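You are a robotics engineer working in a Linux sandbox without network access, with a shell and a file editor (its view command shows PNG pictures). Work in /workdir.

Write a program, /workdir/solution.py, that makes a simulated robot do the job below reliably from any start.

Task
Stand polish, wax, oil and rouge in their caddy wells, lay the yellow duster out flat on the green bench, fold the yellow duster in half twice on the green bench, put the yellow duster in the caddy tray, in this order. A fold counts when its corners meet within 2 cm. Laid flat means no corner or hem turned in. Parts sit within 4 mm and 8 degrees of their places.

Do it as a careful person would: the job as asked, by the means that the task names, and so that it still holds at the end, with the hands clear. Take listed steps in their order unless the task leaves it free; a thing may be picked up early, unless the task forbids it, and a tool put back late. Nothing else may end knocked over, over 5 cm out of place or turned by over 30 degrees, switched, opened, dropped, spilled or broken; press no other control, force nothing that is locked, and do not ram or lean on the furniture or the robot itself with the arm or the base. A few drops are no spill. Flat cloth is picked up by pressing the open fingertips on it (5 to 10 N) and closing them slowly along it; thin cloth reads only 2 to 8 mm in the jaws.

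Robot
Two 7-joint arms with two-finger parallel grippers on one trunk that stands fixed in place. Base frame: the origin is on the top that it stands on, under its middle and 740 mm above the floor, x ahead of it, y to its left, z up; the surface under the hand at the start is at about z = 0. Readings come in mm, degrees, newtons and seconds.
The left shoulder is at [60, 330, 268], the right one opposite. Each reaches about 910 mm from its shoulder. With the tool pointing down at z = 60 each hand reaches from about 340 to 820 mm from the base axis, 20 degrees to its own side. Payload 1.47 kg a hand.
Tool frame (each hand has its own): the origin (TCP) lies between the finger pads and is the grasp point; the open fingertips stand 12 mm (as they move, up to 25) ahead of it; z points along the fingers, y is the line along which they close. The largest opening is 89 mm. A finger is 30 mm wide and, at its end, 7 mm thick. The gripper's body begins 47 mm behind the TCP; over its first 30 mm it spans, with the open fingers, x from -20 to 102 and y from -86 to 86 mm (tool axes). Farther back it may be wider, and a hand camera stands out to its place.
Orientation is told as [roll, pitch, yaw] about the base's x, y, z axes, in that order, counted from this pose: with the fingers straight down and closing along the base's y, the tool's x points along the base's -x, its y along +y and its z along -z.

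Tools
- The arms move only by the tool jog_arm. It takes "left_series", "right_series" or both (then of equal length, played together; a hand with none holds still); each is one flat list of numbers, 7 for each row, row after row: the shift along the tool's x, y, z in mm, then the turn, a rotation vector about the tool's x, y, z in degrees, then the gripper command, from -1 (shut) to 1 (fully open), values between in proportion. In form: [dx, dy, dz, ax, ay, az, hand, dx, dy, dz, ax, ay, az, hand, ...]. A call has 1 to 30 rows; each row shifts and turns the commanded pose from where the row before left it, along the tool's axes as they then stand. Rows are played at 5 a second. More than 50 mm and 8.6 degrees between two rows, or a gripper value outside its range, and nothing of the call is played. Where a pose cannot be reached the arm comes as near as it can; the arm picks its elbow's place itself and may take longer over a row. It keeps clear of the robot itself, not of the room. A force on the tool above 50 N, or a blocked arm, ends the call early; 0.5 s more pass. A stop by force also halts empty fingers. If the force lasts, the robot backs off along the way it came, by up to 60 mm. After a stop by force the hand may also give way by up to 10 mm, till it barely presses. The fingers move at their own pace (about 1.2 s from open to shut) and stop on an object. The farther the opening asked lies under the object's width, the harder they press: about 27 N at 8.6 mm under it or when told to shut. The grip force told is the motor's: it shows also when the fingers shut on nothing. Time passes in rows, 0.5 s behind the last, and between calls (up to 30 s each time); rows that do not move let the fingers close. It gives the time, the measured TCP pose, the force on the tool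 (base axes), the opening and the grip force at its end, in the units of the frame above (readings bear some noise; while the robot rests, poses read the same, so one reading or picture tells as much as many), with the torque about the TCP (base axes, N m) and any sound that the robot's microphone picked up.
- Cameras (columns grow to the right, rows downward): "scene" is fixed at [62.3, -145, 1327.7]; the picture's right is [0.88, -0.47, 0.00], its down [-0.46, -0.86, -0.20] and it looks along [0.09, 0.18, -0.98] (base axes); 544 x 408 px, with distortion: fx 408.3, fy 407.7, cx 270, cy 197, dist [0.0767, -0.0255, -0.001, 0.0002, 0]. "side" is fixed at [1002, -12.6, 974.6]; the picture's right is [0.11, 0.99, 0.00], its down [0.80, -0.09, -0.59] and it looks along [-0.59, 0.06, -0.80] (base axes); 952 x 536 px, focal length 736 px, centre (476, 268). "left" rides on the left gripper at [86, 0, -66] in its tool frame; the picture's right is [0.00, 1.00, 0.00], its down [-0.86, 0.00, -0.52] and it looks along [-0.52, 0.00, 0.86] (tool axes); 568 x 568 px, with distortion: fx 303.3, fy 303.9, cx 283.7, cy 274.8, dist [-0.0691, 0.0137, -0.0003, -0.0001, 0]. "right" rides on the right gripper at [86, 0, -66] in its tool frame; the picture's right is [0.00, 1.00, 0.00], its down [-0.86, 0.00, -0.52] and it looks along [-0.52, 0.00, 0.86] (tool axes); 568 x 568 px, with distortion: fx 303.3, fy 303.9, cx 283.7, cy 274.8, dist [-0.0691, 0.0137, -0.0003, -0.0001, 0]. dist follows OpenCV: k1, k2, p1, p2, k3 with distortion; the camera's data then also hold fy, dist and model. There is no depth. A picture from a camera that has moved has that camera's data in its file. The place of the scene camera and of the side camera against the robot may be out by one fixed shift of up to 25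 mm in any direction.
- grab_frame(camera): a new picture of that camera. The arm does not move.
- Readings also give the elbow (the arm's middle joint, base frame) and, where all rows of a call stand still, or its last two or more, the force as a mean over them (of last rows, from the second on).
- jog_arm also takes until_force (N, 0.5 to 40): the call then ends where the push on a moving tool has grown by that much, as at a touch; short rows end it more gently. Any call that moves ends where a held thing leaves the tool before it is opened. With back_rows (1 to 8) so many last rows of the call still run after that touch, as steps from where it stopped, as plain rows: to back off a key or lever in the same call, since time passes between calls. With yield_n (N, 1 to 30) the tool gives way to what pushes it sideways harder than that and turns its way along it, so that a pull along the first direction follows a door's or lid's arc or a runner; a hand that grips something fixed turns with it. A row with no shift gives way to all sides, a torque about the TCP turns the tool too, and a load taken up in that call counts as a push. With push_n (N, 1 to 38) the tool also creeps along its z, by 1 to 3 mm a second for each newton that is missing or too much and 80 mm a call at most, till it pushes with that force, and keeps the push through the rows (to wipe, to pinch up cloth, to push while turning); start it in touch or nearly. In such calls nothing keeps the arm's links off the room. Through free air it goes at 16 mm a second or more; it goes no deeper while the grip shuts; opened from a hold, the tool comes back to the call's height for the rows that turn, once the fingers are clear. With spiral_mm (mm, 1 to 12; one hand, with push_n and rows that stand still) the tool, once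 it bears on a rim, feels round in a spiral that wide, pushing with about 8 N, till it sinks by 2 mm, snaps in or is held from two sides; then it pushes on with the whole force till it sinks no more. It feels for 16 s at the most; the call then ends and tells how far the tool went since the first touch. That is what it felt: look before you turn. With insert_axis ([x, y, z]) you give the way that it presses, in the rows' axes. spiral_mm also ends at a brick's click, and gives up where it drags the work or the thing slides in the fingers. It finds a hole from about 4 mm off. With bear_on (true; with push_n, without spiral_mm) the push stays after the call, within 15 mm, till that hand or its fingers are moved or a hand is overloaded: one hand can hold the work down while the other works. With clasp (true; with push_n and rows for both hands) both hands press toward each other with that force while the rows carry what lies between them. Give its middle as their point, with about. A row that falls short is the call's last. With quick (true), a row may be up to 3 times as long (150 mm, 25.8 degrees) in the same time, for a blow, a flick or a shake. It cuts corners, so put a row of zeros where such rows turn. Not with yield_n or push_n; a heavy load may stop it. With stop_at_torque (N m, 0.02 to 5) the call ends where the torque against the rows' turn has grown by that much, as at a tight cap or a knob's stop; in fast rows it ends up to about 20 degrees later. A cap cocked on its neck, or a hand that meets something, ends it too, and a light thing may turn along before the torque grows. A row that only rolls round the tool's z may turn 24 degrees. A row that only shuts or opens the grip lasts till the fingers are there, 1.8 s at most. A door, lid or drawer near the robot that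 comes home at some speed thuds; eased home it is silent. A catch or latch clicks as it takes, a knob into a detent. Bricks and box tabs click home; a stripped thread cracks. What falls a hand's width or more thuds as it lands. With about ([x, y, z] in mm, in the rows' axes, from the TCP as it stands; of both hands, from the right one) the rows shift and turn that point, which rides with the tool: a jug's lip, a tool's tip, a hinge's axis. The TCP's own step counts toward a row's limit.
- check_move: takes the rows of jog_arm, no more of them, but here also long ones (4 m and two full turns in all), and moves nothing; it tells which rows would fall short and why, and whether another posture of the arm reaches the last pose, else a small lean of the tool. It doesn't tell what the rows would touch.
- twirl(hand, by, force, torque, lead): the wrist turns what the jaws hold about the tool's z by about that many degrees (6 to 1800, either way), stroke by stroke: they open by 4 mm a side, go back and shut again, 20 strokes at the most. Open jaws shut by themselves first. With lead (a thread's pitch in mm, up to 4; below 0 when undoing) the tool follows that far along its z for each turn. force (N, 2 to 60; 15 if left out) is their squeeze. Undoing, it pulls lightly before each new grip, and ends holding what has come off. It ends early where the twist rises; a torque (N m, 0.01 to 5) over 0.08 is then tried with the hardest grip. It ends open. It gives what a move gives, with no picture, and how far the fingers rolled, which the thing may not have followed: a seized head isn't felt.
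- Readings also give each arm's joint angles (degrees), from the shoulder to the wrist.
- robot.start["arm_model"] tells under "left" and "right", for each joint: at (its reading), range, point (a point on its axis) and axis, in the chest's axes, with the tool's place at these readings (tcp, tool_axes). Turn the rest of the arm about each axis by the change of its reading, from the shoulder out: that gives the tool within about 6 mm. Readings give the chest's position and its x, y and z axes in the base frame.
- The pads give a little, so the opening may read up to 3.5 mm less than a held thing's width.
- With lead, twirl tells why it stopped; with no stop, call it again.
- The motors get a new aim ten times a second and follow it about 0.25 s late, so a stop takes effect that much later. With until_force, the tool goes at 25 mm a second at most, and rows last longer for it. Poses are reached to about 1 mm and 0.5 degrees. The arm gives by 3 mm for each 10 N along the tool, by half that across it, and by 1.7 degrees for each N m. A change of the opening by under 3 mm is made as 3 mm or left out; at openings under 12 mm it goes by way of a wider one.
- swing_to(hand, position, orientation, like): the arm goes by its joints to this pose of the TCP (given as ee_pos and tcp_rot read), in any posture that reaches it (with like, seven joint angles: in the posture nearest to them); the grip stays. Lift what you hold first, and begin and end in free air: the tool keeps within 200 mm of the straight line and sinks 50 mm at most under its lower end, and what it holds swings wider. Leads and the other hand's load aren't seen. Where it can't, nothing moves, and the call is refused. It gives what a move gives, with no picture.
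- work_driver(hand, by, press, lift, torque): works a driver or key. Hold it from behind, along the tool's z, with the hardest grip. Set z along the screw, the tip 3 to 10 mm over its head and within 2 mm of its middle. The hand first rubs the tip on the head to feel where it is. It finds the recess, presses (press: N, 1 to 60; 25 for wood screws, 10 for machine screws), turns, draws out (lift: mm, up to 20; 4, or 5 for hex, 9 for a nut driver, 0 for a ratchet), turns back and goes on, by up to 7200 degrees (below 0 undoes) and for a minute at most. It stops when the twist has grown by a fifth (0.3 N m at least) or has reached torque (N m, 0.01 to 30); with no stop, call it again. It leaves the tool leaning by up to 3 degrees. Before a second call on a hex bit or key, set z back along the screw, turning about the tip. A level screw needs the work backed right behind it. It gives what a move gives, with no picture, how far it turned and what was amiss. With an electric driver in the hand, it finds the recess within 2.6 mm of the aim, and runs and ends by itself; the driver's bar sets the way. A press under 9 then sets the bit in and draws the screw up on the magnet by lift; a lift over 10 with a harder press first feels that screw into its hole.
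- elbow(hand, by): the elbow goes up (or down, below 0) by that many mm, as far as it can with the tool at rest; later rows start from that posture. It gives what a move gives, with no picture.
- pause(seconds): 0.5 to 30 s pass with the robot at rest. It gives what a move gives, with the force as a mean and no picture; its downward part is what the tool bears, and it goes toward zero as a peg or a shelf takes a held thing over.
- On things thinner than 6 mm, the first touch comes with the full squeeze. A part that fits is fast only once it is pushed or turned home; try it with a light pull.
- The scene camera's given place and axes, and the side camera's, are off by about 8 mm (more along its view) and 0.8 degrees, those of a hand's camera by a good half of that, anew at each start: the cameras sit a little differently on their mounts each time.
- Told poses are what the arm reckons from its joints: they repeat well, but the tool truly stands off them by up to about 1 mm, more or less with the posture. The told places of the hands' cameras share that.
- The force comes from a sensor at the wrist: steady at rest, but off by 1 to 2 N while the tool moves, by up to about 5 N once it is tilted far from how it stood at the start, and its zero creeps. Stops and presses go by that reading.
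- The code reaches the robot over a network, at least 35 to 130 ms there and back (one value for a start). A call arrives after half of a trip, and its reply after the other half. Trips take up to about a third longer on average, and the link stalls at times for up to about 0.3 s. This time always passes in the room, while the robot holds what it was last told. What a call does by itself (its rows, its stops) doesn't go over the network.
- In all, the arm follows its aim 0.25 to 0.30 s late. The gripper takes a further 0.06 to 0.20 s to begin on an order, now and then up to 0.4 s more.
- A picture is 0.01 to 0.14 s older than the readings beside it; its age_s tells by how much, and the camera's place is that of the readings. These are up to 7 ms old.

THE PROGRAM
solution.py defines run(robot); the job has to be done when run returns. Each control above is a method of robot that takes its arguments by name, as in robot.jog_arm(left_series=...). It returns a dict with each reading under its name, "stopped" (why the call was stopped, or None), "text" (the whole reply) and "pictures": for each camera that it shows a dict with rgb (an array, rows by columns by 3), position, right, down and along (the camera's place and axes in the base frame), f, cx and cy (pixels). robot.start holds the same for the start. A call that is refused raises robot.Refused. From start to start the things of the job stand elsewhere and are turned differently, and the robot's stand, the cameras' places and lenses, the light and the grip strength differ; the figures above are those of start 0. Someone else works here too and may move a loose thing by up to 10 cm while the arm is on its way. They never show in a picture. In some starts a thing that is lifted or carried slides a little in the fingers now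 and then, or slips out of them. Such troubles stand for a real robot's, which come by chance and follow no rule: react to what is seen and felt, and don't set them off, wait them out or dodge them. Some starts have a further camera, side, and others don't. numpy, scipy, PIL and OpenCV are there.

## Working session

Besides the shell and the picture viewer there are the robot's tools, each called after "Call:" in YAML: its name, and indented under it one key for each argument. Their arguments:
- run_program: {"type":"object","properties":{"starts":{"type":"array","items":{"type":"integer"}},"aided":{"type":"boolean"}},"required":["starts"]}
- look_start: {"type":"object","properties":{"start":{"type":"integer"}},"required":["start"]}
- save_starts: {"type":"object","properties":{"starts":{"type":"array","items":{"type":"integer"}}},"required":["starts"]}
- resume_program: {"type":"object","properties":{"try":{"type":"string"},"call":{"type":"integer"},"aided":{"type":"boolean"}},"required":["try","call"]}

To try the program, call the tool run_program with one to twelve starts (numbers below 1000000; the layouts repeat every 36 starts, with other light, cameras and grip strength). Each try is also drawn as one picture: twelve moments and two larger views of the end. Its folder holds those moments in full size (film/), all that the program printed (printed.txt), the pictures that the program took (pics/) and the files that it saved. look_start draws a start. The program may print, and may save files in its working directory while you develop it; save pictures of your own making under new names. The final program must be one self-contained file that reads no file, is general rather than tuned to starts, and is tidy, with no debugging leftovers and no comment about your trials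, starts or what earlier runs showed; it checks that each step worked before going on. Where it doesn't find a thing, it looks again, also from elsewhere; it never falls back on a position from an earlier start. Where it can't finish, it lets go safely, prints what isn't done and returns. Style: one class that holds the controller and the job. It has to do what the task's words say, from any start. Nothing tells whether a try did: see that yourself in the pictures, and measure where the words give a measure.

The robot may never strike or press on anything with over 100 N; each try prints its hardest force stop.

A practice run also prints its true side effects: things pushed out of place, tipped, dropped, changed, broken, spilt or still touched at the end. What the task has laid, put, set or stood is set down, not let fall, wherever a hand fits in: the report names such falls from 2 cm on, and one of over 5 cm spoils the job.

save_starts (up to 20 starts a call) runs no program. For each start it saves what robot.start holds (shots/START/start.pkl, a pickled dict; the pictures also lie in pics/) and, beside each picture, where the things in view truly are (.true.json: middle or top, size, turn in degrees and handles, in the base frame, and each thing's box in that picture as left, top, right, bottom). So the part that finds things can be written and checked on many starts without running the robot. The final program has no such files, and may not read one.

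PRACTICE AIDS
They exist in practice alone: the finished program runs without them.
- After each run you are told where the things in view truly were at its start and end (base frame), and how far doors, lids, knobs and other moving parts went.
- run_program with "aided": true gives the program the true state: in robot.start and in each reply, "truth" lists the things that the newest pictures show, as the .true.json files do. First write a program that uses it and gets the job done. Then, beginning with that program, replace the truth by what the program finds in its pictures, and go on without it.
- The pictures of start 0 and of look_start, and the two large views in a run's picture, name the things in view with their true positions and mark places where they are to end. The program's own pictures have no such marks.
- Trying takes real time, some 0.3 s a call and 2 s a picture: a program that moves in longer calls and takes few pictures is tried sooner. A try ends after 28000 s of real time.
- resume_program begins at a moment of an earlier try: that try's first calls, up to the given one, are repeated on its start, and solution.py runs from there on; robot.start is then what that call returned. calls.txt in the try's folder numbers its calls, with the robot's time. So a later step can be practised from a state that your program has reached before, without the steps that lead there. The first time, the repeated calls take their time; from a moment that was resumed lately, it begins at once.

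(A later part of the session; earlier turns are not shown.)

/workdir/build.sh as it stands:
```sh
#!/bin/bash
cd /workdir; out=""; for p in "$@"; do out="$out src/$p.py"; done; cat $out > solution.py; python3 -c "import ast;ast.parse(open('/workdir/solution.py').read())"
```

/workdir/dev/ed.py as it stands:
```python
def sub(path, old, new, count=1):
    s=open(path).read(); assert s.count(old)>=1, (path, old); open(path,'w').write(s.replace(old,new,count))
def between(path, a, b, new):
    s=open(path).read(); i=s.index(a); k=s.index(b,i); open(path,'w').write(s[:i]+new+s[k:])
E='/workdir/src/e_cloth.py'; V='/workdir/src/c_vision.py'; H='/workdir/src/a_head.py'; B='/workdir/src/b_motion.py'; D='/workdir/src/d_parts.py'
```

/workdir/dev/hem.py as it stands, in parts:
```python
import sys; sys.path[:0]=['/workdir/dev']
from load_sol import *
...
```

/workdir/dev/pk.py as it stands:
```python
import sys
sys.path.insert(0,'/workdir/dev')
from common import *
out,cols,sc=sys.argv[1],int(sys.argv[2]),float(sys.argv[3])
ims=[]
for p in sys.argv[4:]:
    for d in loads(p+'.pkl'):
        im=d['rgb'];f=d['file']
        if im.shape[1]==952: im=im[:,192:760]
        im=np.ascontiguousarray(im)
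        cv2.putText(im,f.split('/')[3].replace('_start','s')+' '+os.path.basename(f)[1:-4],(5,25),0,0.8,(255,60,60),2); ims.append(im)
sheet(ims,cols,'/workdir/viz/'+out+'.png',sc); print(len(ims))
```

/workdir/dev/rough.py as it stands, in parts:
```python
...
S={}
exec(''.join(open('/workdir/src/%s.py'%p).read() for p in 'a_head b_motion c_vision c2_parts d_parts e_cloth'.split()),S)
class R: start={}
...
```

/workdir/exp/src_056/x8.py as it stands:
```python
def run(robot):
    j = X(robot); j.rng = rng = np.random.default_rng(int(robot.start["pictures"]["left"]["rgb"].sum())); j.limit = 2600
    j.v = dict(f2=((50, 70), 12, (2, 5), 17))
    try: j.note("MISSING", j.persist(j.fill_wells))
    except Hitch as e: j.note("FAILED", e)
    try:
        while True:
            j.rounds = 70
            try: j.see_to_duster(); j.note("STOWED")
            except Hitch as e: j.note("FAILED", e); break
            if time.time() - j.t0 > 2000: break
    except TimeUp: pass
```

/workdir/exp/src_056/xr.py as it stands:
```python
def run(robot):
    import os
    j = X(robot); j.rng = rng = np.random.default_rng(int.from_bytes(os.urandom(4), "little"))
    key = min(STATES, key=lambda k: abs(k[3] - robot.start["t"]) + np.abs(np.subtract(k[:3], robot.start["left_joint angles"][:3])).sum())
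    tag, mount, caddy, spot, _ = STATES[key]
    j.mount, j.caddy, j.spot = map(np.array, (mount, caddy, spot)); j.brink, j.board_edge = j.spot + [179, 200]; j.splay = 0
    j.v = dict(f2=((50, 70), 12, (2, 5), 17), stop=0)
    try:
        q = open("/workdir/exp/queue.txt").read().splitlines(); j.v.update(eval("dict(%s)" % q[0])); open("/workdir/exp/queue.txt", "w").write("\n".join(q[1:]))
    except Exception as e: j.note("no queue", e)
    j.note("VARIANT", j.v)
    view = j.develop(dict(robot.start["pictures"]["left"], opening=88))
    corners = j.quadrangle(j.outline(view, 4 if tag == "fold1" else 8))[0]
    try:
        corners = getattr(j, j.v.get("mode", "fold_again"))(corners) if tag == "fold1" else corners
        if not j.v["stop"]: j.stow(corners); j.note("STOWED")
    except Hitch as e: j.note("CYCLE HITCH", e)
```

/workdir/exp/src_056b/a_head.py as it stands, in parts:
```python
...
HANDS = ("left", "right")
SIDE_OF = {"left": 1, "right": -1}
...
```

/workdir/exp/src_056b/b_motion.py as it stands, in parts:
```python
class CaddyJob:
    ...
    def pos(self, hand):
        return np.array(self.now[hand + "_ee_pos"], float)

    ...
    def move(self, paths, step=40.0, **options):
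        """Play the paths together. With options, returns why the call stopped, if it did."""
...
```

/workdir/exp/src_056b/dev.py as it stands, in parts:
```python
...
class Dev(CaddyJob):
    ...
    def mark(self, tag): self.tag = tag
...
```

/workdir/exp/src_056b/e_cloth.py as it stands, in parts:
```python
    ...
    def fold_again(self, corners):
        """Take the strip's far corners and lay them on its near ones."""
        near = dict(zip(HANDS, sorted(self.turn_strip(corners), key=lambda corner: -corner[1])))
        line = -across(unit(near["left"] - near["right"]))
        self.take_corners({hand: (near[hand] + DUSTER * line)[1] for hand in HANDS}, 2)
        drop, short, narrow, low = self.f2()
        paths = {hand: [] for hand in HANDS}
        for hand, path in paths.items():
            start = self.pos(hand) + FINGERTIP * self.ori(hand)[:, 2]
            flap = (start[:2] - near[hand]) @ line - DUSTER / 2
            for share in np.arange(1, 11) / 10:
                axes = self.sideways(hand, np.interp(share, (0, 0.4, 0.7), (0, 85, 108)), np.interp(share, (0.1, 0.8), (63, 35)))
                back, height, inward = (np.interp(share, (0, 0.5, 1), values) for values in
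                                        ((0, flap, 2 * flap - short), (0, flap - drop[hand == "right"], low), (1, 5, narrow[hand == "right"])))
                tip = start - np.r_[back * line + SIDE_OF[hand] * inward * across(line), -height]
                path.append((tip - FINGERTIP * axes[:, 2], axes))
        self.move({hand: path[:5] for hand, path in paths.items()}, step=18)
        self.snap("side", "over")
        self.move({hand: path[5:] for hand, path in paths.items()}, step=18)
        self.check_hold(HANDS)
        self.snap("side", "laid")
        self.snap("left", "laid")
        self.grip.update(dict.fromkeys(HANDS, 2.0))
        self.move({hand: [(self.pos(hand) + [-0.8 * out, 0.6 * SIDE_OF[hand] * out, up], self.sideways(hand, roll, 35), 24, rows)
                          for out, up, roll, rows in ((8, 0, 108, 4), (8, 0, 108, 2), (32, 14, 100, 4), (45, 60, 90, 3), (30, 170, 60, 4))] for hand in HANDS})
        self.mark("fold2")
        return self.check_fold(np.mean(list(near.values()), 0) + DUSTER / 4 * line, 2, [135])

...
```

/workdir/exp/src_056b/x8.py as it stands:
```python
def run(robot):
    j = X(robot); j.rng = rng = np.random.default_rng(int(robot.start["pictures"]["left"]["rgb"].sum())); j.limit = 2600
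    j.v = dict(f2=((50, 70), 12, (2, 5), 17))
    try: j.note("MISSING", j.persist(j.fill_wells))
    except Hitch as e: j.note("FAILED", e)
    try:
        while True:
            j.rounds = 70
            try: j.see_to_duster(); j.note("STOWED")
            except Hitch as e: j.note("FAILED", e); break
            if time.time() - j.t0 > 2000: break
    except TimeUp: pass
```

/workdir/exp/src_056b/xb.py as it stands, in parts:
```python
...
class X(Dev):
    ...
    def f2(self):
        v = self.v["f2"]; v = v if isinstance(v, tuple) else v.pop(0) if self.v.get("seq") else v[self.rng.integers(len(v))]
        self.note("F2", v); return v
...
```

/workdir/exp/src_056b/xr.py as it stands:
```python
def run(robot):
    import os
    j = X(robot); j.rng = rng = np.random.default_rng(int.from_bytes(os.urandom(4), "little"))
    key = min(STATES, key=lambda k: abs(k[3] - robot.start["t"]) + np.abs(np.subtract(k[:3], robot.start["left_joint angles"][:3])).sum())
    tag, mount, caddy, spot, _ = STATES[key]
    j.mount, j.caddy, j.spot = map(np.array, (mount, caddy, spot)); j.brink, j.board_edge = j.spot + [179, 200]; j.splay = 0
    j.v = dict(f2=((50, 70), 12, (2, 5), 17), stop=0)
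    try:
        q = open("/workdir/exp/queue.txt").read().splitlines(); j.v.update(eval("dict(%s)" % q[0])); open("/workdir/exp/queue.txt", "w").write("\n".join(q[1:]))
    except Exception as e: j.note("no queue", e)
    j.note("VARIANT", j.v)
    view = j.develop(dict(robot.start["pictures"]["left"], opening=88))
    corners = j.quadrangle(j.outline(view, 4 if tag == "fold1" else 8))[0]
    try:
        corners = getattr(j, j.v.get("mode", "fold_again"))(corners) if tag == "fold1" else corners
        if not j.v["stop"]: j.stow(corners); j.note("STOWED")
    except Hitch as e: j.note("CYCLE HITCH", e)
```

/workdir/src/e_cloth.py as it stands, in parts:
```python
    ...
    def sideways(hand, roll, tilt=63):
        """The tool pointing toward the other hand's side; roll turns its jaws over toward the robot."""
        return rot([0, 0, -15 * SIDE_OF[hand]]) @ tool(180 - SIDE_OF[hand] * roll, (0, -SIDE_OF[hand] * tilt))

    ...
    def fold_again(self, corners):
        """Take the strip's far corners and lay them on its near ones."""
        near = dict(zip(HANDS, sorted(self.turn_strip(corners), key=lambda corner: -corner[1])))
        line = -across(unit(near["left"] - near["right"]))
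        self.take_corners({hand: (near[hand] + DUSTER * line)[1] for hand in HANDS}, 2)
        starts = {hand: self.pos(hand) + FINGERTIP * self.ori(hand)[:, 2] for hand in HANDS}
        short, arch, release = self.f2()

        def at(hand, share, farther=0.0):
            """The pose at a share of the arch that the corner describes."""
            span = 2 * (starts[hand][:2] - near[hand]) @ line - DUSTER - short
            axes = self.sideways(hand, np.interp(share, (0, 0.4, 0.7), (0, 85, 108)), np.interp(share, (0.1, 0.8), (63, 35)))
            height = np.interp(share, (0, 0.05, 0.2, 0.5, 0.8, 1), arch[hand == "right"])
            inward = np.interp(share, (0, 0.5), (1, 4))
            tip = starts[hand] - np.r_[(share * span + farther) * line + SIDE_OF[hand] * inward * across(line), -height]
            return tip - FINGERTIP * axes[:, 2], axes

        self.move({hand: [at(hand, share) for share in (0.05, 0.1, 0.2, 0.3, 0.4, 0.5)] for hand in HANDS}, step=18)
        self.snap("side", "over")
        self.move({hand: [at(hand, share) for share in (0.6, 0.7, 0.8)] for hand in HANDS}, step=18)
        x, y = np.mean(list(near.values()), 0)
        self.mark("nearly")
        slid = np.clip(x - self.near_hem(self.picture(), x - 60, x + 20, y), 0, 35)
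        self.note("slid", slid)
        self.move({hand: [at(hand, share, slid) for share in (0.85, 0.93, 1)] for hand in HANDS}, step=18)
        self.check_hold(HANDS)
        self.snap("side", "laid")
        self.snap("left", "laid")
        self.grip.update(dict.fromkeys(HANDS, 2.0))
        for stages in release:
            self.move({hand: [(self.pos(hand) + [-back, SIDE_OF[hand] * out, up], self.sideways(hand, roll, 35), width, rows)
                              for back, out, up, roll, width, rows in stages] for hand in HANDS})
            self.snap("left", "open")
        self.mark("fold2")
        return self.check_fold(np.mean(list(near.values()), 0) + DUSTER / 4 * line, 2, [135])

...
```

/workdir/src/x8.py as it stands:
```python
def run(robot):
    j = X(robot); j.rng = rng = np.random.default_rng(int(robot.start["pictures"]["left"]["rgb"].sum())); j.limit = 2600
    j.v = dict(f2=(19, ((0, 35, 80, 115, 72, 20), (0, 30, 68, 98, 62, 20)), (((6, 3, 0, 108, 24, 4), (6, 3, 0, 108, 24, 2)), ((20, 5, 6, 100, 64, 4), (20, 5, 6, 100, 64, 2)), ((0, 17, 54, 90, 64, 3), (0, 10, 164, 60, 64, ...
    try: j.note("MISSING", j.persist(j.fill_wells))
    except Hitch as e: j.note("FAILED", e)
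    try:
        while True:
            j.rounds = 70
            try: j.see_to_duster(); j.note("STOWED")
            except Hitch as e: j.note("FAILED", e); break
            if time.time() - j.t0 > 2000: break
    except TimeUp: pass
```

View /workdir/viz/n2.png

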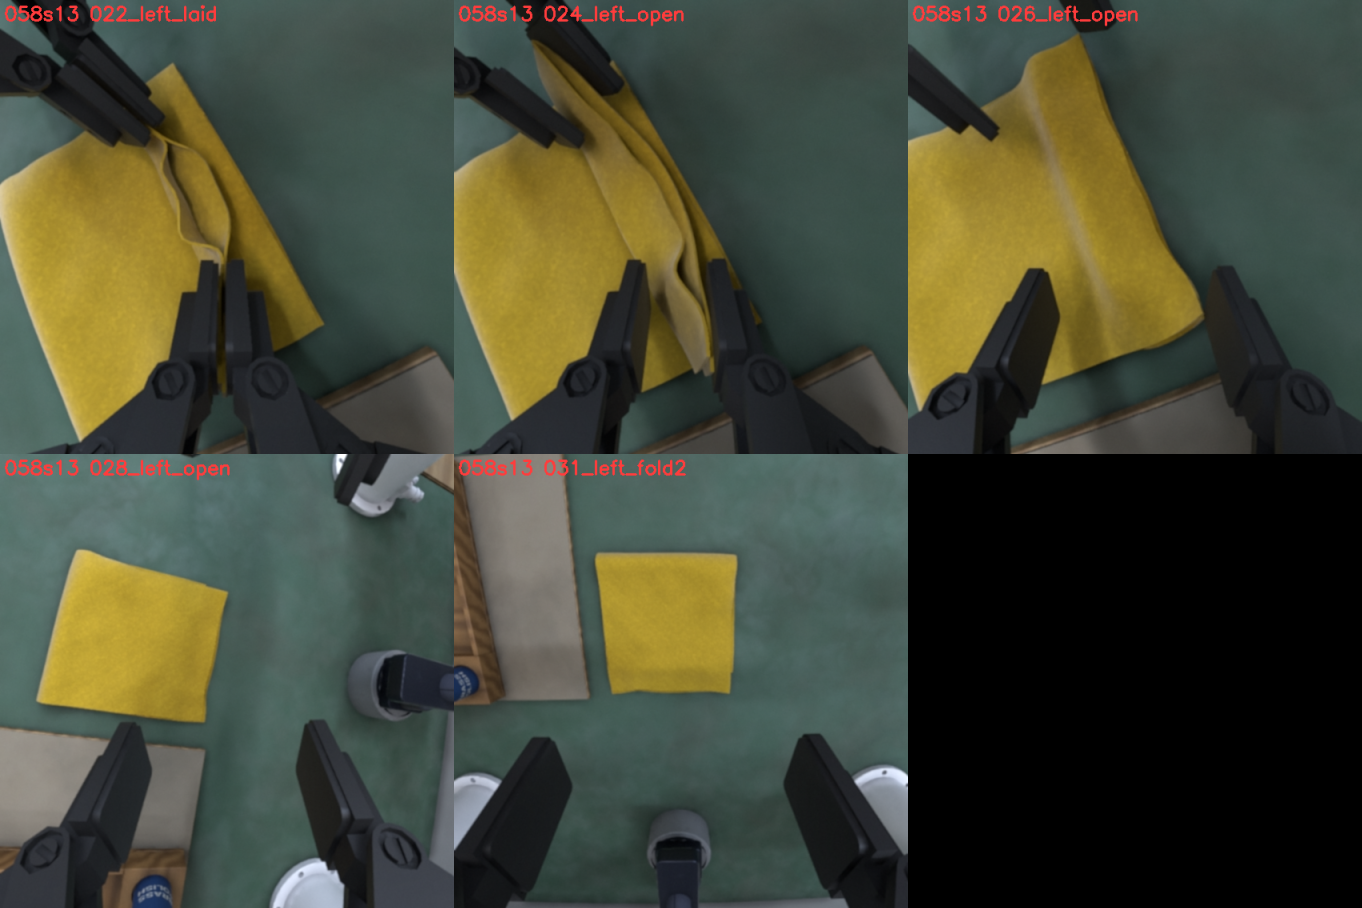

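```bash
cd /workdir && sed -i 's/f2=(19, ((0, 35, 80, 115, 72, 20), (0, 30, 68, 98, 62, 20))/f2=(47, ((0, 35, 80, 120, 72, 20), (0, 32, 72, 108, 68, 20))/' src/x8.py src/xr.py; ./build.sh a_head b_motion c_vision c2_parts d_parts e_cloth dev xb xs xr && echo 'stop=1' > exp/queue.txt
```

```text
(no output)
```

Call:
resume_program:
  try: "025_start13"
  call: 184
  aided: true

```text
start 13: the program ran to its end; ended at 488 s after 32 calls; force stops 0; side effects: none; picture: runs/059_start13/film.png
truly, at the start (base frame, mm): small oil bottle middle [512.0, 170.0, 53.0], turned 90.0 degrees; brass polish bottle middle [366.0, 156.0, 57.0], turned -159.0 degrees; wax tin middle [533.0, 103.0, 30.0], turned -108.0 degrees; red rouge bar middle [438.0, 134.0, 44.0], turned -45.0 degrees; yellow duster middle [378.0, -71.0, 21.0], its own corners [[414.0, -21.0, 2.0], [493.0, -63.0, 1.0], [342.0, -51.0, 44.0], [289.0, -4.0, 1.0]], 22% lying open; green bench top [200.0, 195.0, 0.0], turned -90.0 degrees; caddy tray top [429.0, 351.0, 14.0], turned 90.0 degrees; oak polishing caddy middle [400.0, 351.0, 25.0], turned 90.0 degrees; polishing board middle [400.0, 295.0, 5.0], turned 90.0 degrees
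truly, at the end (base frame, mm): brass polish bottle middle [290.0, 266.0, 62.0], turned -9.0 degrees; wax tin middle [292.0, 328.0, 39.0], turned 55.0 degrees; red rouge bar middle [292.0, 436.0, 49.0], turned 90.0 degrees; yellow duster middle [369.0, 8.0, 6.0], its own corners [[295.0, 83.0, 4.0], [292.0, 85.0, 3.0], [290.0, 86.0, 1.0], [295.0, 78.0, 9.0]], 26% lying open; green bench top [200.0, 195.0, 0.0], turned -90.0 degrees; caddy tray top [429.0, 351.0, 14.0], turned 90.0 degrees; polishing board middle [400.0, 295.0, 5.0], turned 90.0 degrees; oak polishing caddy middle [400.0, 351.0, 25.0], turned 90.0 degrees
```

```bash
cd /workdir; cut -c1-220 runs/059_start13/log.txt; python3 dev/pk.py n2 3 0.8 '059_start13/p*nearly*' '059_start13/p*left_laid*' '059_start13/p*open*' '059_start13/p*fold2*'
```

```text
[0 430s 0r] VARIANT {'f2': [47, [[0, 35, 80, 120, 72, 20], [0, 32, 72, 108, 68, 20]], [[[6, 3, 0, 108, 24, 4], [6, 3, 0, 108, 24, 2]], [[20, 5, 6, 100, 64, 4], [20, 5, 6, 100, 64, 2]], [[0, 17, 54, 90, 64, 3], [0, 10, 16
[7 448s 95r] AGAIN lift_off stopped in row 2 (right hand): the held thing left the tool; the commanded pose is now the measured one
[11 453s 108r] TRUE turned [[624, 88, -11], [294, 84, 3], [292, 85, 1], [621, 87, -12]] 8.0 51.0 max 332.2
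[11 453s 108r] turned [[291.0, -81.7], [618.1, -79.2], [615.5, 87.0], [291.0, 85.3]] rough 2.5999999046325684
[14 465s 141r] snap under [[624, 84, 23], [294, 84, 3], [292, 85, 1], [622, 84, 21]] 23.0 0.5
[15 468s 159r] pinched [['left', [623.3, 67.2, 15.6], [-0.2, -3.6, 5.9], 2.9], ['right', [623.3, -64.2, 13.7], [-0.3, 3.6, 3.9], 2.9]]
[16 468s 162r] snap clamped [[625, 84, 25], [294, 84, 3], [292, 85, 1], [623, 83, 23]] 25.0 0.5
[16 468s 162r] F2 [47, [[0, 35, 80, 120, 72, 20], [0, 32, 72, 108, 68, 20]], [[[6, 3, 0, 108, 24, 4], [6, 3, 0, 108, 24, 2]], [[20, 5, 6, 100, 64, 4], [20, 5, 6, 100, 64, 2]], [[0, 17, 54, 90, 64, 3], [0, 10, 164, 60, 64
[18 472s 196r] snap over [[488, 76, 147], [294, 84, 3], [291, 85, 1], [488, 73, 146]] 147.0 0.3
[20 474s 212r] TRUE nearly [[406, 69, 111], [294, 84, 3], [291, 85, 1], [405, 65, 110]] 111.0 28.0 max 159.9
[20 474s 212r] slid 0.0
[22 476s 226r] snap laid [[351, 70, 59], [292, 85, 3], [290, 86, 1], [350, 66, 58]] 59.0 0.2
[23 476s 228r] snap laid [[351, 70, 59], [292, 85, 3], [290, 86, 1], [350, 66, 58]] 59.0 0.2
[25 478s 242r] snap open [[334, 75, 52], [292, 85, 3], [290, 86, 1], [332, 68, 53]] 53.0 0.3
[27 480s 255r] snap open [[295, 78, 24], [292, 85, 3], [290, 86, 1], [295, 75, 23]] 24.0 0.3
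[29 483s 265r] snap open [[295, 83, 4], [292, 85, 3], [290, 86, 1], [295, 78, 9]] 21.0 0.3
[32 488s 274r] TRUE fold2 [[295, 83, 4], [292, 85, 3], [290, 86, 1], [295, 78, 9]] 21.0 26.0 max 12.4
[32 488s 274r] folded [[287.4, -80.6], [447.4, -79.1], [451.5, 93.4], [290.6, 89.3]] excess [-5.0, -4.1, 4.9, 7.6] blunt 6.7 wavy 5.5 rough 13.300000190734863 ridge 11.5
[32 488s 274r] HITCH ignored the duster's corners do not meet
6
```

View /workdir/viz/n2.png

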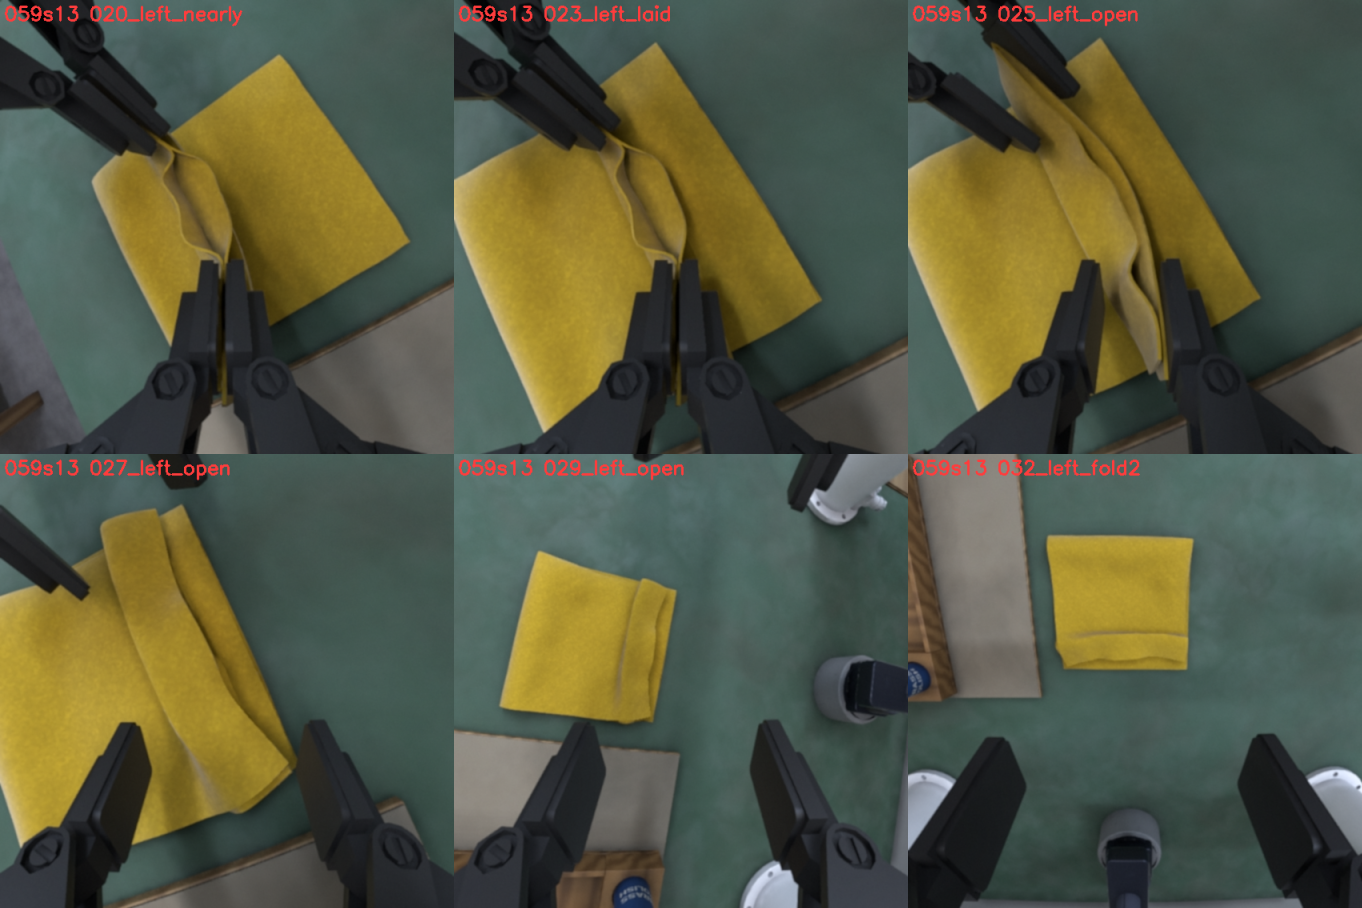

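```bash
cd /workdir && sed -i 's/f2=(47, /f2=(28, /' src/x8.py src/xr.py; cat > /tmp/e3.py <<'E'
import sys; sys.path[:0]=['/workdir/dev']
from ed import *
sub(E,'(0, 0.05, 0.2, 0.5, 0.8, 1), arch','(0, 0.05, 0.2, 0.47, 0.75, 1), arch')
sub(E,'(0.05, 0.1, 0.2, 0.3, 0.4, 0.5)','(0.05, 0.1, 0.2, 0.3, 0.4, 0.47)')
sub(E,'(0.6, 0.7, 0.8)]','(0.6, 0.7, 0.75)]')
sub(E,'(0.85, 0.93, 1)]','(0.82, 0.9, 1)]')
E
python3 /tmp/e3.py; ./build.sh a_head b_motion c_vision c2_parts d_parts e_cloth dev xb xs xr && echo 'stop=1' > exp/queue.txt
```

```text
(no output)
```

Call:
resume_program:
  try: "025_start13"
  call: 184
  aided: true

```text
start 13: the program ran to its end; ended at 489 s after 32 calls; force stops 0; side effects: none; picture: runs/060_start13/film.png
truly, at the start (base frame, mm): small oil bottle middle [512.0, 170.0, 53.0], turned 90.0 degrees; brass polish bottle middle [366.0, 156.0, 57.0], turned -159.0 degrees; wax tin middle [533.0, 103.0, 30.0], turned -108.0 degrees; red rouge bar middle [438.0, 134.0, 44.0], turned -45.0 degrees; yellow duster middle [378.0, -71.0, 21.0], its own corners [[414.0, -21.0, 2.0], [493.0, -63.0, 1.0], [342.0, -51.0, 44.0], [289.0, -4.0, 1.0]], 22% lying open; green bench top [200.0, 195.0, 0.0], turned -90.0 degrees; caddy tray top [429.0, 351.0, 14.0], turned 90.0 degrees; oak polishing caddy middle [400.0, 351.0, 25.0], turned 90.0 degrees; polishing board middle [400.0, 295.0, 5.0], turned 90.0 degrees
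truly, at the end (base frame, mm): small oil bottle middle [291.0, 381.0, 58.0], turned -166.0 degrees; brass polish bottle middle [290.0, 266.0, 62.0], turned -9.0 degrees; wax tin middle [292.0, 328.0, 39.0], turned 55.0 degrees; red rouge bar middle [292.0, 436.0, 49.0], turned 90.0 degrees; yellow duster middle [356.0, 8.0, 6.0], its own corners [[277.0, 84.0, 1.0], [291.0, 87.0, 3.0], [288.0, 88.0, 1.0], [277.0, 81.0, 6.0]], 24% lying open; green bench top [200.0, 195.0, 0.0], turned -90.0 degrees; caddy tray top [429.0, 351.0, 14.0], turned 90.0 degrees; polishing board middle [400.0, 295.0, 5.0], turned 90.0 degrees; oak polishing caddy middle [400.0, 351.0, 25.0], turned 90.0 degrees
```

```bash
cd /workdir; cut -c1-220 runs/060_start13/log.txt; python3 dev/pk.py n2 3 0.8 '060_start13/p*nearly*' '060_start13/p*left_laid*' '060_start13/p*open*' '060_start13/p*fold2*'
```

```text
[0 430s 0r] VARIANT {'f2': [28, [[0, 35, 80, 120, 72, 20], [0, 32, 72, 108, 68, 20]], [[[6, 3, 0, 108, 24, 4], [6, 3, 0, 108, 24, 2]], [[20, 5, 6, 100, 64, 4], [20, 5, 6, 100, 64, 2]], [[0, 17, 54, 90, 64, 3], [0, 10, 16
[7 448s 84r] AGAIN lift_off stopped in row 2 (right hand): the held thing left the tool; the commanded pose is now the measured one
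[11 454s 97r] TRUE turned [[624, 88, -10], [294, 86, 3], [291, 87, 1], [621, 87, -12]] 8.0 51.0 max 333.2
[11 454s 97r] turned [[291.4, -79.6], [618.8, -79.5], [615.2, 87.5], [291.0, 86.0]] rough 2.700000047683716
[14 466s 129r] snap under [[624, 85, 22], [294, 86, 3], [291, 87, 1], [623, 84, 20]] 22.0 0.5
[15 469s 144r] pinched [['left', [623.2, 68.7, 15.1], [-0.1, -2.5, 5.5], 3.2], ['right', [623.3, -61.1, 14.9], [-1.6, 2.2, 6.5], 3.2]]
[16 469s 146r] snap clamped [[625, 84, 24], [294, 86, 3], [291, 87, 1], [624, 83, 22]] 24.0 0.5
[16 469s 146r] F2 [28, [[0, 35, 80, 120, 72, 20], [0, 32, 72, 108, 68, 20]], [[[6, 3, 0, 108, 24, 4], [6, 3, 0, 108, 24, 2]], [[20, 5, 6, 100, 64, 4], [20, 5, 6, 100, 64, 2]], [[0, 17, 54, 90, 64, 3], [0, 10, 164, 60, 64
[18 473s 180r] snap over [[487, 77, 145], [294, 86, 3], [291, 87, 1], [487, 74, 145]] 145.0 0.3
[20 475s 195r] TRUE nearly [[406, 70, 109], [294, 86, 3], [291, 87, 1], [405, 67, 108]] 109.0 28.0 max 158.7
[20 475s 195r] slid 0.0
[22 477s 213r] snap laid [[332, 70, 58], [291, 87, 3], [288, 89, 1], [331, 66, 57]] 58.0 0.2
[23 477s 216r] snap laid [[332, 70, 58], [291, 87, 3], [288, 89, 1], [331, 66, 57]] 58.0 0.2
[25 479s 230r] snap open [[316, 77, 52], [291, 87, 3], [288, 88, 1], [315, 70, 54]] 54.0 0.2
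[27 481s 244r] snap open [[277, 84, 1], [291, 87, 3], [288, 88, 1], [277, 81, 6]] 22.0 0.2
[29 484s 249r] snap open [[277, 84, 1], [291, 87, 3], [288, 88, 1], [277, 81, 6]] 22.0 0.2
[32 489s 259r] TRUE fold2 [[277, 84, 1], [291, 87, 3], [288, 88, 1], [277, 81, 6]] 22.0 24.0 max 15.5
[32 489s 259r] folded [[281.8, -80.0], [430.6, -81.0], [439.8, 90.4], [281.4, 91.2]] excess [-16.2, -6.6, 6.3, 6.6] blunt 8.1 wavy 7.6 rough 6.400000095367432 ridge 11.899999618530273
[32 489s 259r] HITCH ignored the duster's corners do not meet
6
```

View /workdir/viz/n2.png

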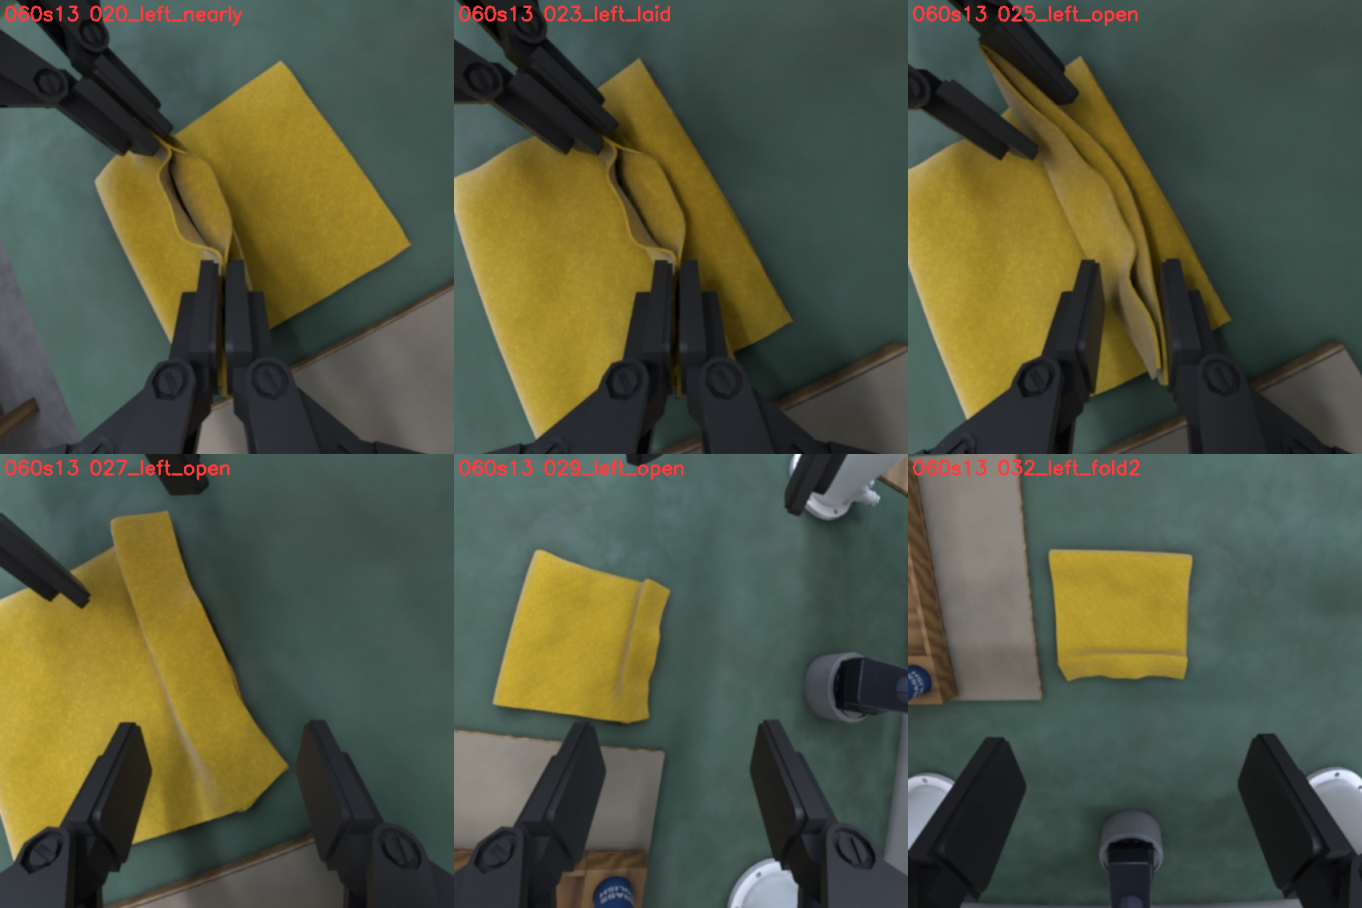

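```bash
cd /workdir && cat > /tmp/e3.py <<'E'
import sys,re; sys.path[:0]=['/workdir/dev']
from ed import *
sub(E,'(0, 0.05, 0.2, 0.47, 0.75, 1), arch[hand == "right"]','(0, 0.05, 0.2, 0.45, 0.72, 0.89, 1), arch')
sub(E,'(0.05, 0.1, 0.2, 0.3, 0.4, 0.47)','(0.05, 0.1, 0.2, 0.3, 0.4, 0.45)')
sub(E,'(0.6, 0.7, 0.75)]','(0.6, 0.72)]')
sub(E,'(0.82, 0.9, 1)]','(0.8, 0.89, 1)]')
sub(E,'short, arch, release = self.f2()','short, arch = self.f2()')
between(E,'        for stages in release:','        self.mark("fold2")','''        self.move({hand: [(self.pos(hand) + [-0.8 * out, 0.6 * SIDE_OF[hand] * out, up], self.sideways(hand, roll, 35), 24, rows)
                          for out, up, roll, rows in ((8, 0, 108, 4), (8, 0, 108, 2), (32, 14, 100, 4), (45, 60, 90, 3), (30, 170, 60, 4))] for hand in HANDS})
''')
for f in ('x8','xr'):
    p='/workdir/src/%s.py'%f; s=open(p).read(); s=re.sub(r'f2=\(28, .*64, 4\)\)\)\)','f2=(17, (0, 35, 78, 115, 68, 19, 17))',s); open(p,'w').write(s)
E
python3 /tmp/e3.py; grep -n "f2=" src/x8.py src/xr.py; ./build.sh a_head b_motion c_vision c2_parts d_parts e_cloth dev xb xs xr && echo 'stop=1' > exp/queue.txt
```

```text
src/x8.py:3:    j.v = dict(f2=(17, (0, 35, 78, 115, 68, 19, 17)))
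src/xr.py:7:    j.v = dict(f2=(17, (0, 35, 78, 115, 68, 19, 17)), stop=0)
```

Call:
resume_program:
  try: "025_start13"
  call: 184
  aided: true

```text
start 13: the program ran to its end; ended at 485 s after 27 calls; force stops 0; side effects: none; picture: runs/061_start13/film.png
truly, at the start (base frame, mm): small oil bottle middle [512.0, 170.0, 53.0], turned 90.0 degrees; brass polish bottle middle [366.0, 156.0, 57.0], turned -159.0 degrees; wax tin middle [533.0, 103.0, 30.0], turned -108.0 degrees; red rouge bar middle [438.0, 134.0, 44.0], turned -45.0 degrees; yellow duster middle [378.0, -71.0, 21.0], its own corners [[414.0, -21.0, 2.0], [493.0, -63.0, 1.0], [342.0, -51.0, 44.0], [289.0, -4.0, 1.0]], 22% lying open; green bench top [200.0, 195.0, 0.0], turned -90.0 degrees; caddy tray top [429.0, 351.0, 14.0], turned 90.0 degrees; oak polishing caddy middle [400.0, 351.0, 25.0], turned 90.0 degrees; polishing board middle [400.0, 295.0, 5.0], turned 90.0 degrees
truly, at the end (base frame, mm): small oil bottle middle [291.0, 381.0, 58.0], turned -166.0 degrees; brass polish bottle middle [290.0, 266.0, 62.0], turned -9.0 degrees; wax tin middle [292.0, 328.0, 39.0], turned 55.0 degrees; red rouge bar middle [292.0, 436.0, 49.0], turned 90.0 degrees; yellow duster middle [337.0, 8.0, 5.0], its own corners [[269.0, 82.0, 5.0], [258.0, 87.0, 3.0], [256.0, 88.0, 1.0], [268.0, 80.0, 10.0]], 26% lying open; green bench top [200.0, 195.0, 0.0], turned -90.0 degrees; caddy tray top [429.0, 351.0, 14.0], turned 90.0 degrees; polishing board middle [400.0, 295.0, 5.0], turned 90.0 degrees; oak polishing caddy middle [400.0, 351.0, 25.0], turned 90.0 degrees
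```

```bash
cd /workdir; cut -c1-220 runs/061_start13/log.txt; python3 dev/pk.py n2 3 0.8 '061_start13/p*nearly*' '061_start13/p*left_laid*' '061_start13/p*fold2*'
```

```text
[0 430s 0r] VARIANT {'f2': [17, [0, 35, 78, 115, 68, 19, 17]], 'stop': 1}
[7 448s 93r] AGAIN lift_off stopped in row 2 (right hand): the held thing left the tool; the commanded pose is now the measured one
[11 453s 106r] TRUE turned [[624, 87, -10], [293, 86, 3], [291, 87, 1], [621, 86, -12]] 7.0 51.0 max 333.2
[11 453s 106r] turned [[290.4, -79.6], [619.3, -80.4], [616.2, 86.2], [291.5, 86.3]] rough 2.5999999046325684
[14 465s 138r] snap under [[624, 84, 23], [293, 86, 3], [291, 87, 1], [623, 84, 21]] 23.0 0.5
[15 467s 152r] pinched [['left', [622.8, 66.5, 15.4], [-0.4, -2.4, 6.3], 2.9], ['right', [623.2, -65.6, 13.1], [-0.5, 2.5, 4.0], 2.9]]
[16 467s 154r] snap clamped [[625, 83, 24], [293, 86, 3], [291, 87, 1], [623, 82, 23]] 24.0 0.5
[16 467s 154r] F2 [17, [0, 35, 78, 115, 68, 19, 17]]
[18 471s 182r] snap over [[487, 77, 140], [293, 86, 3], [291, 87, 1], [488, 75, 140]] 140.0 0.3
[20 473s 198r] TRUE nearly [[406, 71, 104], [293, 86, 3], [291, 87, 1], [406, 68, 104]] 104.0 29.0 max 155.5
[20 473s 198r] slid 1.0
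[22 476s 218r] snap laid [[321, 70, 56], [258, 87, 3], [256, 88, 1], [320, 67, 56]] 56.0 0.3
[23 476s 221r] snap laid [[321, 70, 56], [258, 87, 3], [256, 88, 1], [320, 67, 56]] 56.0 0.3
[27 485s 253r] TRUE fold2 [[269, 82, 5], [258, 87, 3], [256, 88, 1], [268, 80, 10]] 22.0 26.0 max 17.0
[27 485s 253r] folded [[252.5, -79.1], [415.6, -79.8], [420.3, 90.6], [258.1, 87.1]] excess [-2.8, -1.9, 1.3, 5.5] blunt 3.0 wavy 4.1 rough 9.5 ridge 13.899999618530273
[27 485s 253r] HITCH ignored the duster's corners do not meet
3
```

View /workdir/viz/n2.png

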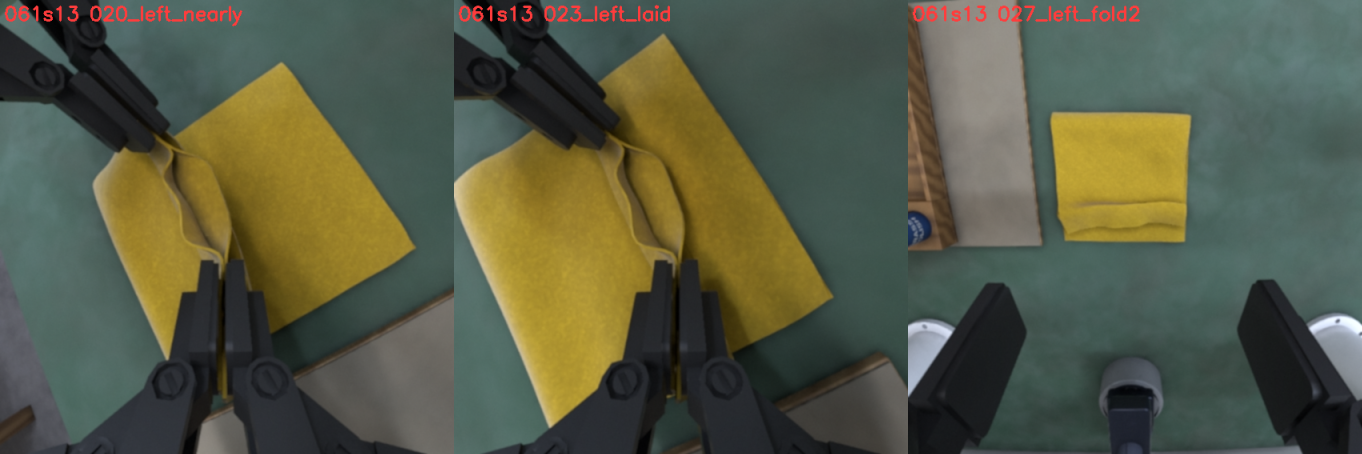

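```bash
cd /workdir && cat > /tmp/e3.py <<'E'
import sys,re; sys.path[:0]=['/workdir/dev']
from ed import *
sub(E,'(0, 0.05, 0.2, 0.45, 0.72, 0.89, 1), arch','(0, 0.05, 0.2, 0.53, 1), arch[hand == "right"]')
sub(E,'(0.05, 0.1, 0.2, 0.3, 0.4, 0.45)','(0.05, 0.1, 0.2, 0.3, 0.4, 0.53)')
sub(E,'(0.6, 0.72)]','(0.6, 0.7)]')
sub(E,'(0.8, 0.89, 1)]','(0.8, 0.9, 1)]')
for f in ('x8','xr'): sub('/workdir/src/%s.py'%f,'f2=(17, (0, 35, 78, 115, 68, 19, 17))','f2=(24, ((0, 32, 68, 104, 17), (0, 28, 56, 84, 17)))')
E
python3 /tmp/e3.py; ./build.sh a_head b_motion c_vision c2_parts d_parts e_cloth dev xb xs xr && echo 'stop=1' > exp/queue.txt
```

```text
(no output)
```

Call:
resume_program:
  try: "025_start13"
  call: 184
  aided: true

```text
start 13: the program ran to its end; ended at 484 s after 27 calls; force stops 0; side effects: none; picture: runs/062_start13/film.png
truly, at the start (base frame, mm): small oil bottle middle [512.0, 170.0, 53.0], turned 90.0 degrees; brass polish bottle middle [366.0, 156.0, 57.0], turned -159.0 degrees; wax tin middle [533.0, 103.0, 30.0], turned -108.0 degrees; red rouge bar middle [438.0, 134.0, 44.0], turned -45.0 degrees; yellow duster middle [378.0, -71.0, 21.0], its own corners [[414.0, -21.0, 2.0], [493.0, -63.0, 1.0], [342.0, -51.0, 44.0], [289.0, -4.0, 1.0]], 22% lying open; green bench top [200.0, 195.0, 0.0], turned -90.0 degrees; caddy tray top [429.0, 351.0, 14.0], turned 90.0 degrees; oak polishing caddy middle [400.0, 351.0, 25.0], turned 90.0 degrees; polishing board middle [400.0, 295.0, 5.0], turned 90.0 degrees
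truly, at the end (base frame, mm): small oil bottle middle [291.0, 381.0, 58.0], turned -166.0 degrees; brass polish bottle middle [290.0, 266.0, 62.0], turned -9.0 degrees; wax tin middle [292.0, 328.0, 39.0], turned 55.0 degrees; red rouge bar middle [292.0, 436.0, 49.0], turned 90.0 degrees; yellow duster middle [354.0, 7.0, 6.0], its own corners [[274.0, 81.0, 1.0], [287.0, 86.0, 3.0], [285.0, 87.0, 1.0], [274.0, 77.0, 6.0]], 24% lying open; green bench top [200.0, 195.0, 0.0], turned -90.0 degrees; caddy tray top [429.0, 351.0, 14.0], turned 90.0 degrees; polishing board middle [400.0, 295.0, 5.0], turned 90.0 degrees; oak polishing caddy middle [400.0, 351.0, 25.0], turned 90.0 degrees
```

```bash
cd /workdir; cut -c1-220 runs/062_start13/log.txt; python3 dev/pk.py n2 3 0.8 '062_start13/p*nearly*' '062_start13/p*left_laid*' '062_start13/p*fold2*'
```

```text
[0 430s 0r] VARIANT {'f2': [24, [[0, 32, 68, 104, 17], [0, 28, 56, 84, 17]]], 'stop': 1}
[7 448s 85r] AGAIN lift_off stopped in row 2 (right hand): the held thing left the tool; the commanded pose is now the measured one
[11 453s 95r] TRUE turned [[624, 88, -11], [294, 85, 3], [292, 86, 1], [621, 87, -12]] 8.0 51.0 max 332.2
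[11 453s 95r] turned [[291.5, -81.0], [618.0, -78.7], [614.5, 87.6], [291.1, 84.8]] rough 2.700000047683716
[14 465s 125r] snap under [[625, 85, 21], [294, 85, 3], [292, 86, 1], [624, 85, 19]] 21.0 0.5
[15 467s 139r] pinched [['left', [623.0, 68.0, 15.3], [-0.6, -2.7, 5.8], 2.9], ['right', [623.2, -63.0, 14.2], [-0.6, 2.6, 4.2], 3.2]]
[16 467s 141r] snap clamped [[626, 84, 24], [294, 85, 3], [292, 86, 1], [625, 83, 22]] 24.0 0.5
[16 467s 141r] F2 [24, [[0, 32, 68, 104, 17], [0, 28, 56, 84, 17]]]
[18 471s 170r] snap over [[467, 75, 131], [294, 85, 3], [292, 86, 1], [467, 71, 132]] 132.0 0.3
[20 473s 182r] TRUE nearly [[417, 71, 109], [294, 85, 3], [292, 86, 1], [416, 68, 110]] 110.0 29.0 max 166.1
[20 473s 182r] slid 0.0
[22 475s 200r] snap laid [[328, 68, 57], [287, 86, 3], [285, 87, 1], [327, 64, 57]] 57.0 0.2
[23 475s 202r] snap laid [[328, 68, 57], [287, 86, 3], [285, 87, 1], [327, 64, 57]] 57.0 0.2
[27 484s 232r] TRUE fold2 [[274, 81, 1], [287, 86, 3], [285, 87, 1], [274, 77, 6]] 22.0 24.0 max 16.1
[27 484s 232r] folded [[282.8, -81.8], [428.2, -81.1], [436.1, 90.7], [276.9, 90.4]] excess [-19.6, -5.8, 6.9, 7.4] blunt 10.0 wavy 8.8 rough 7.400000095367432 ridge 12.699999809265137
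[27 484s 232r] HITCH ignored the duster's corners do not meet
3
```

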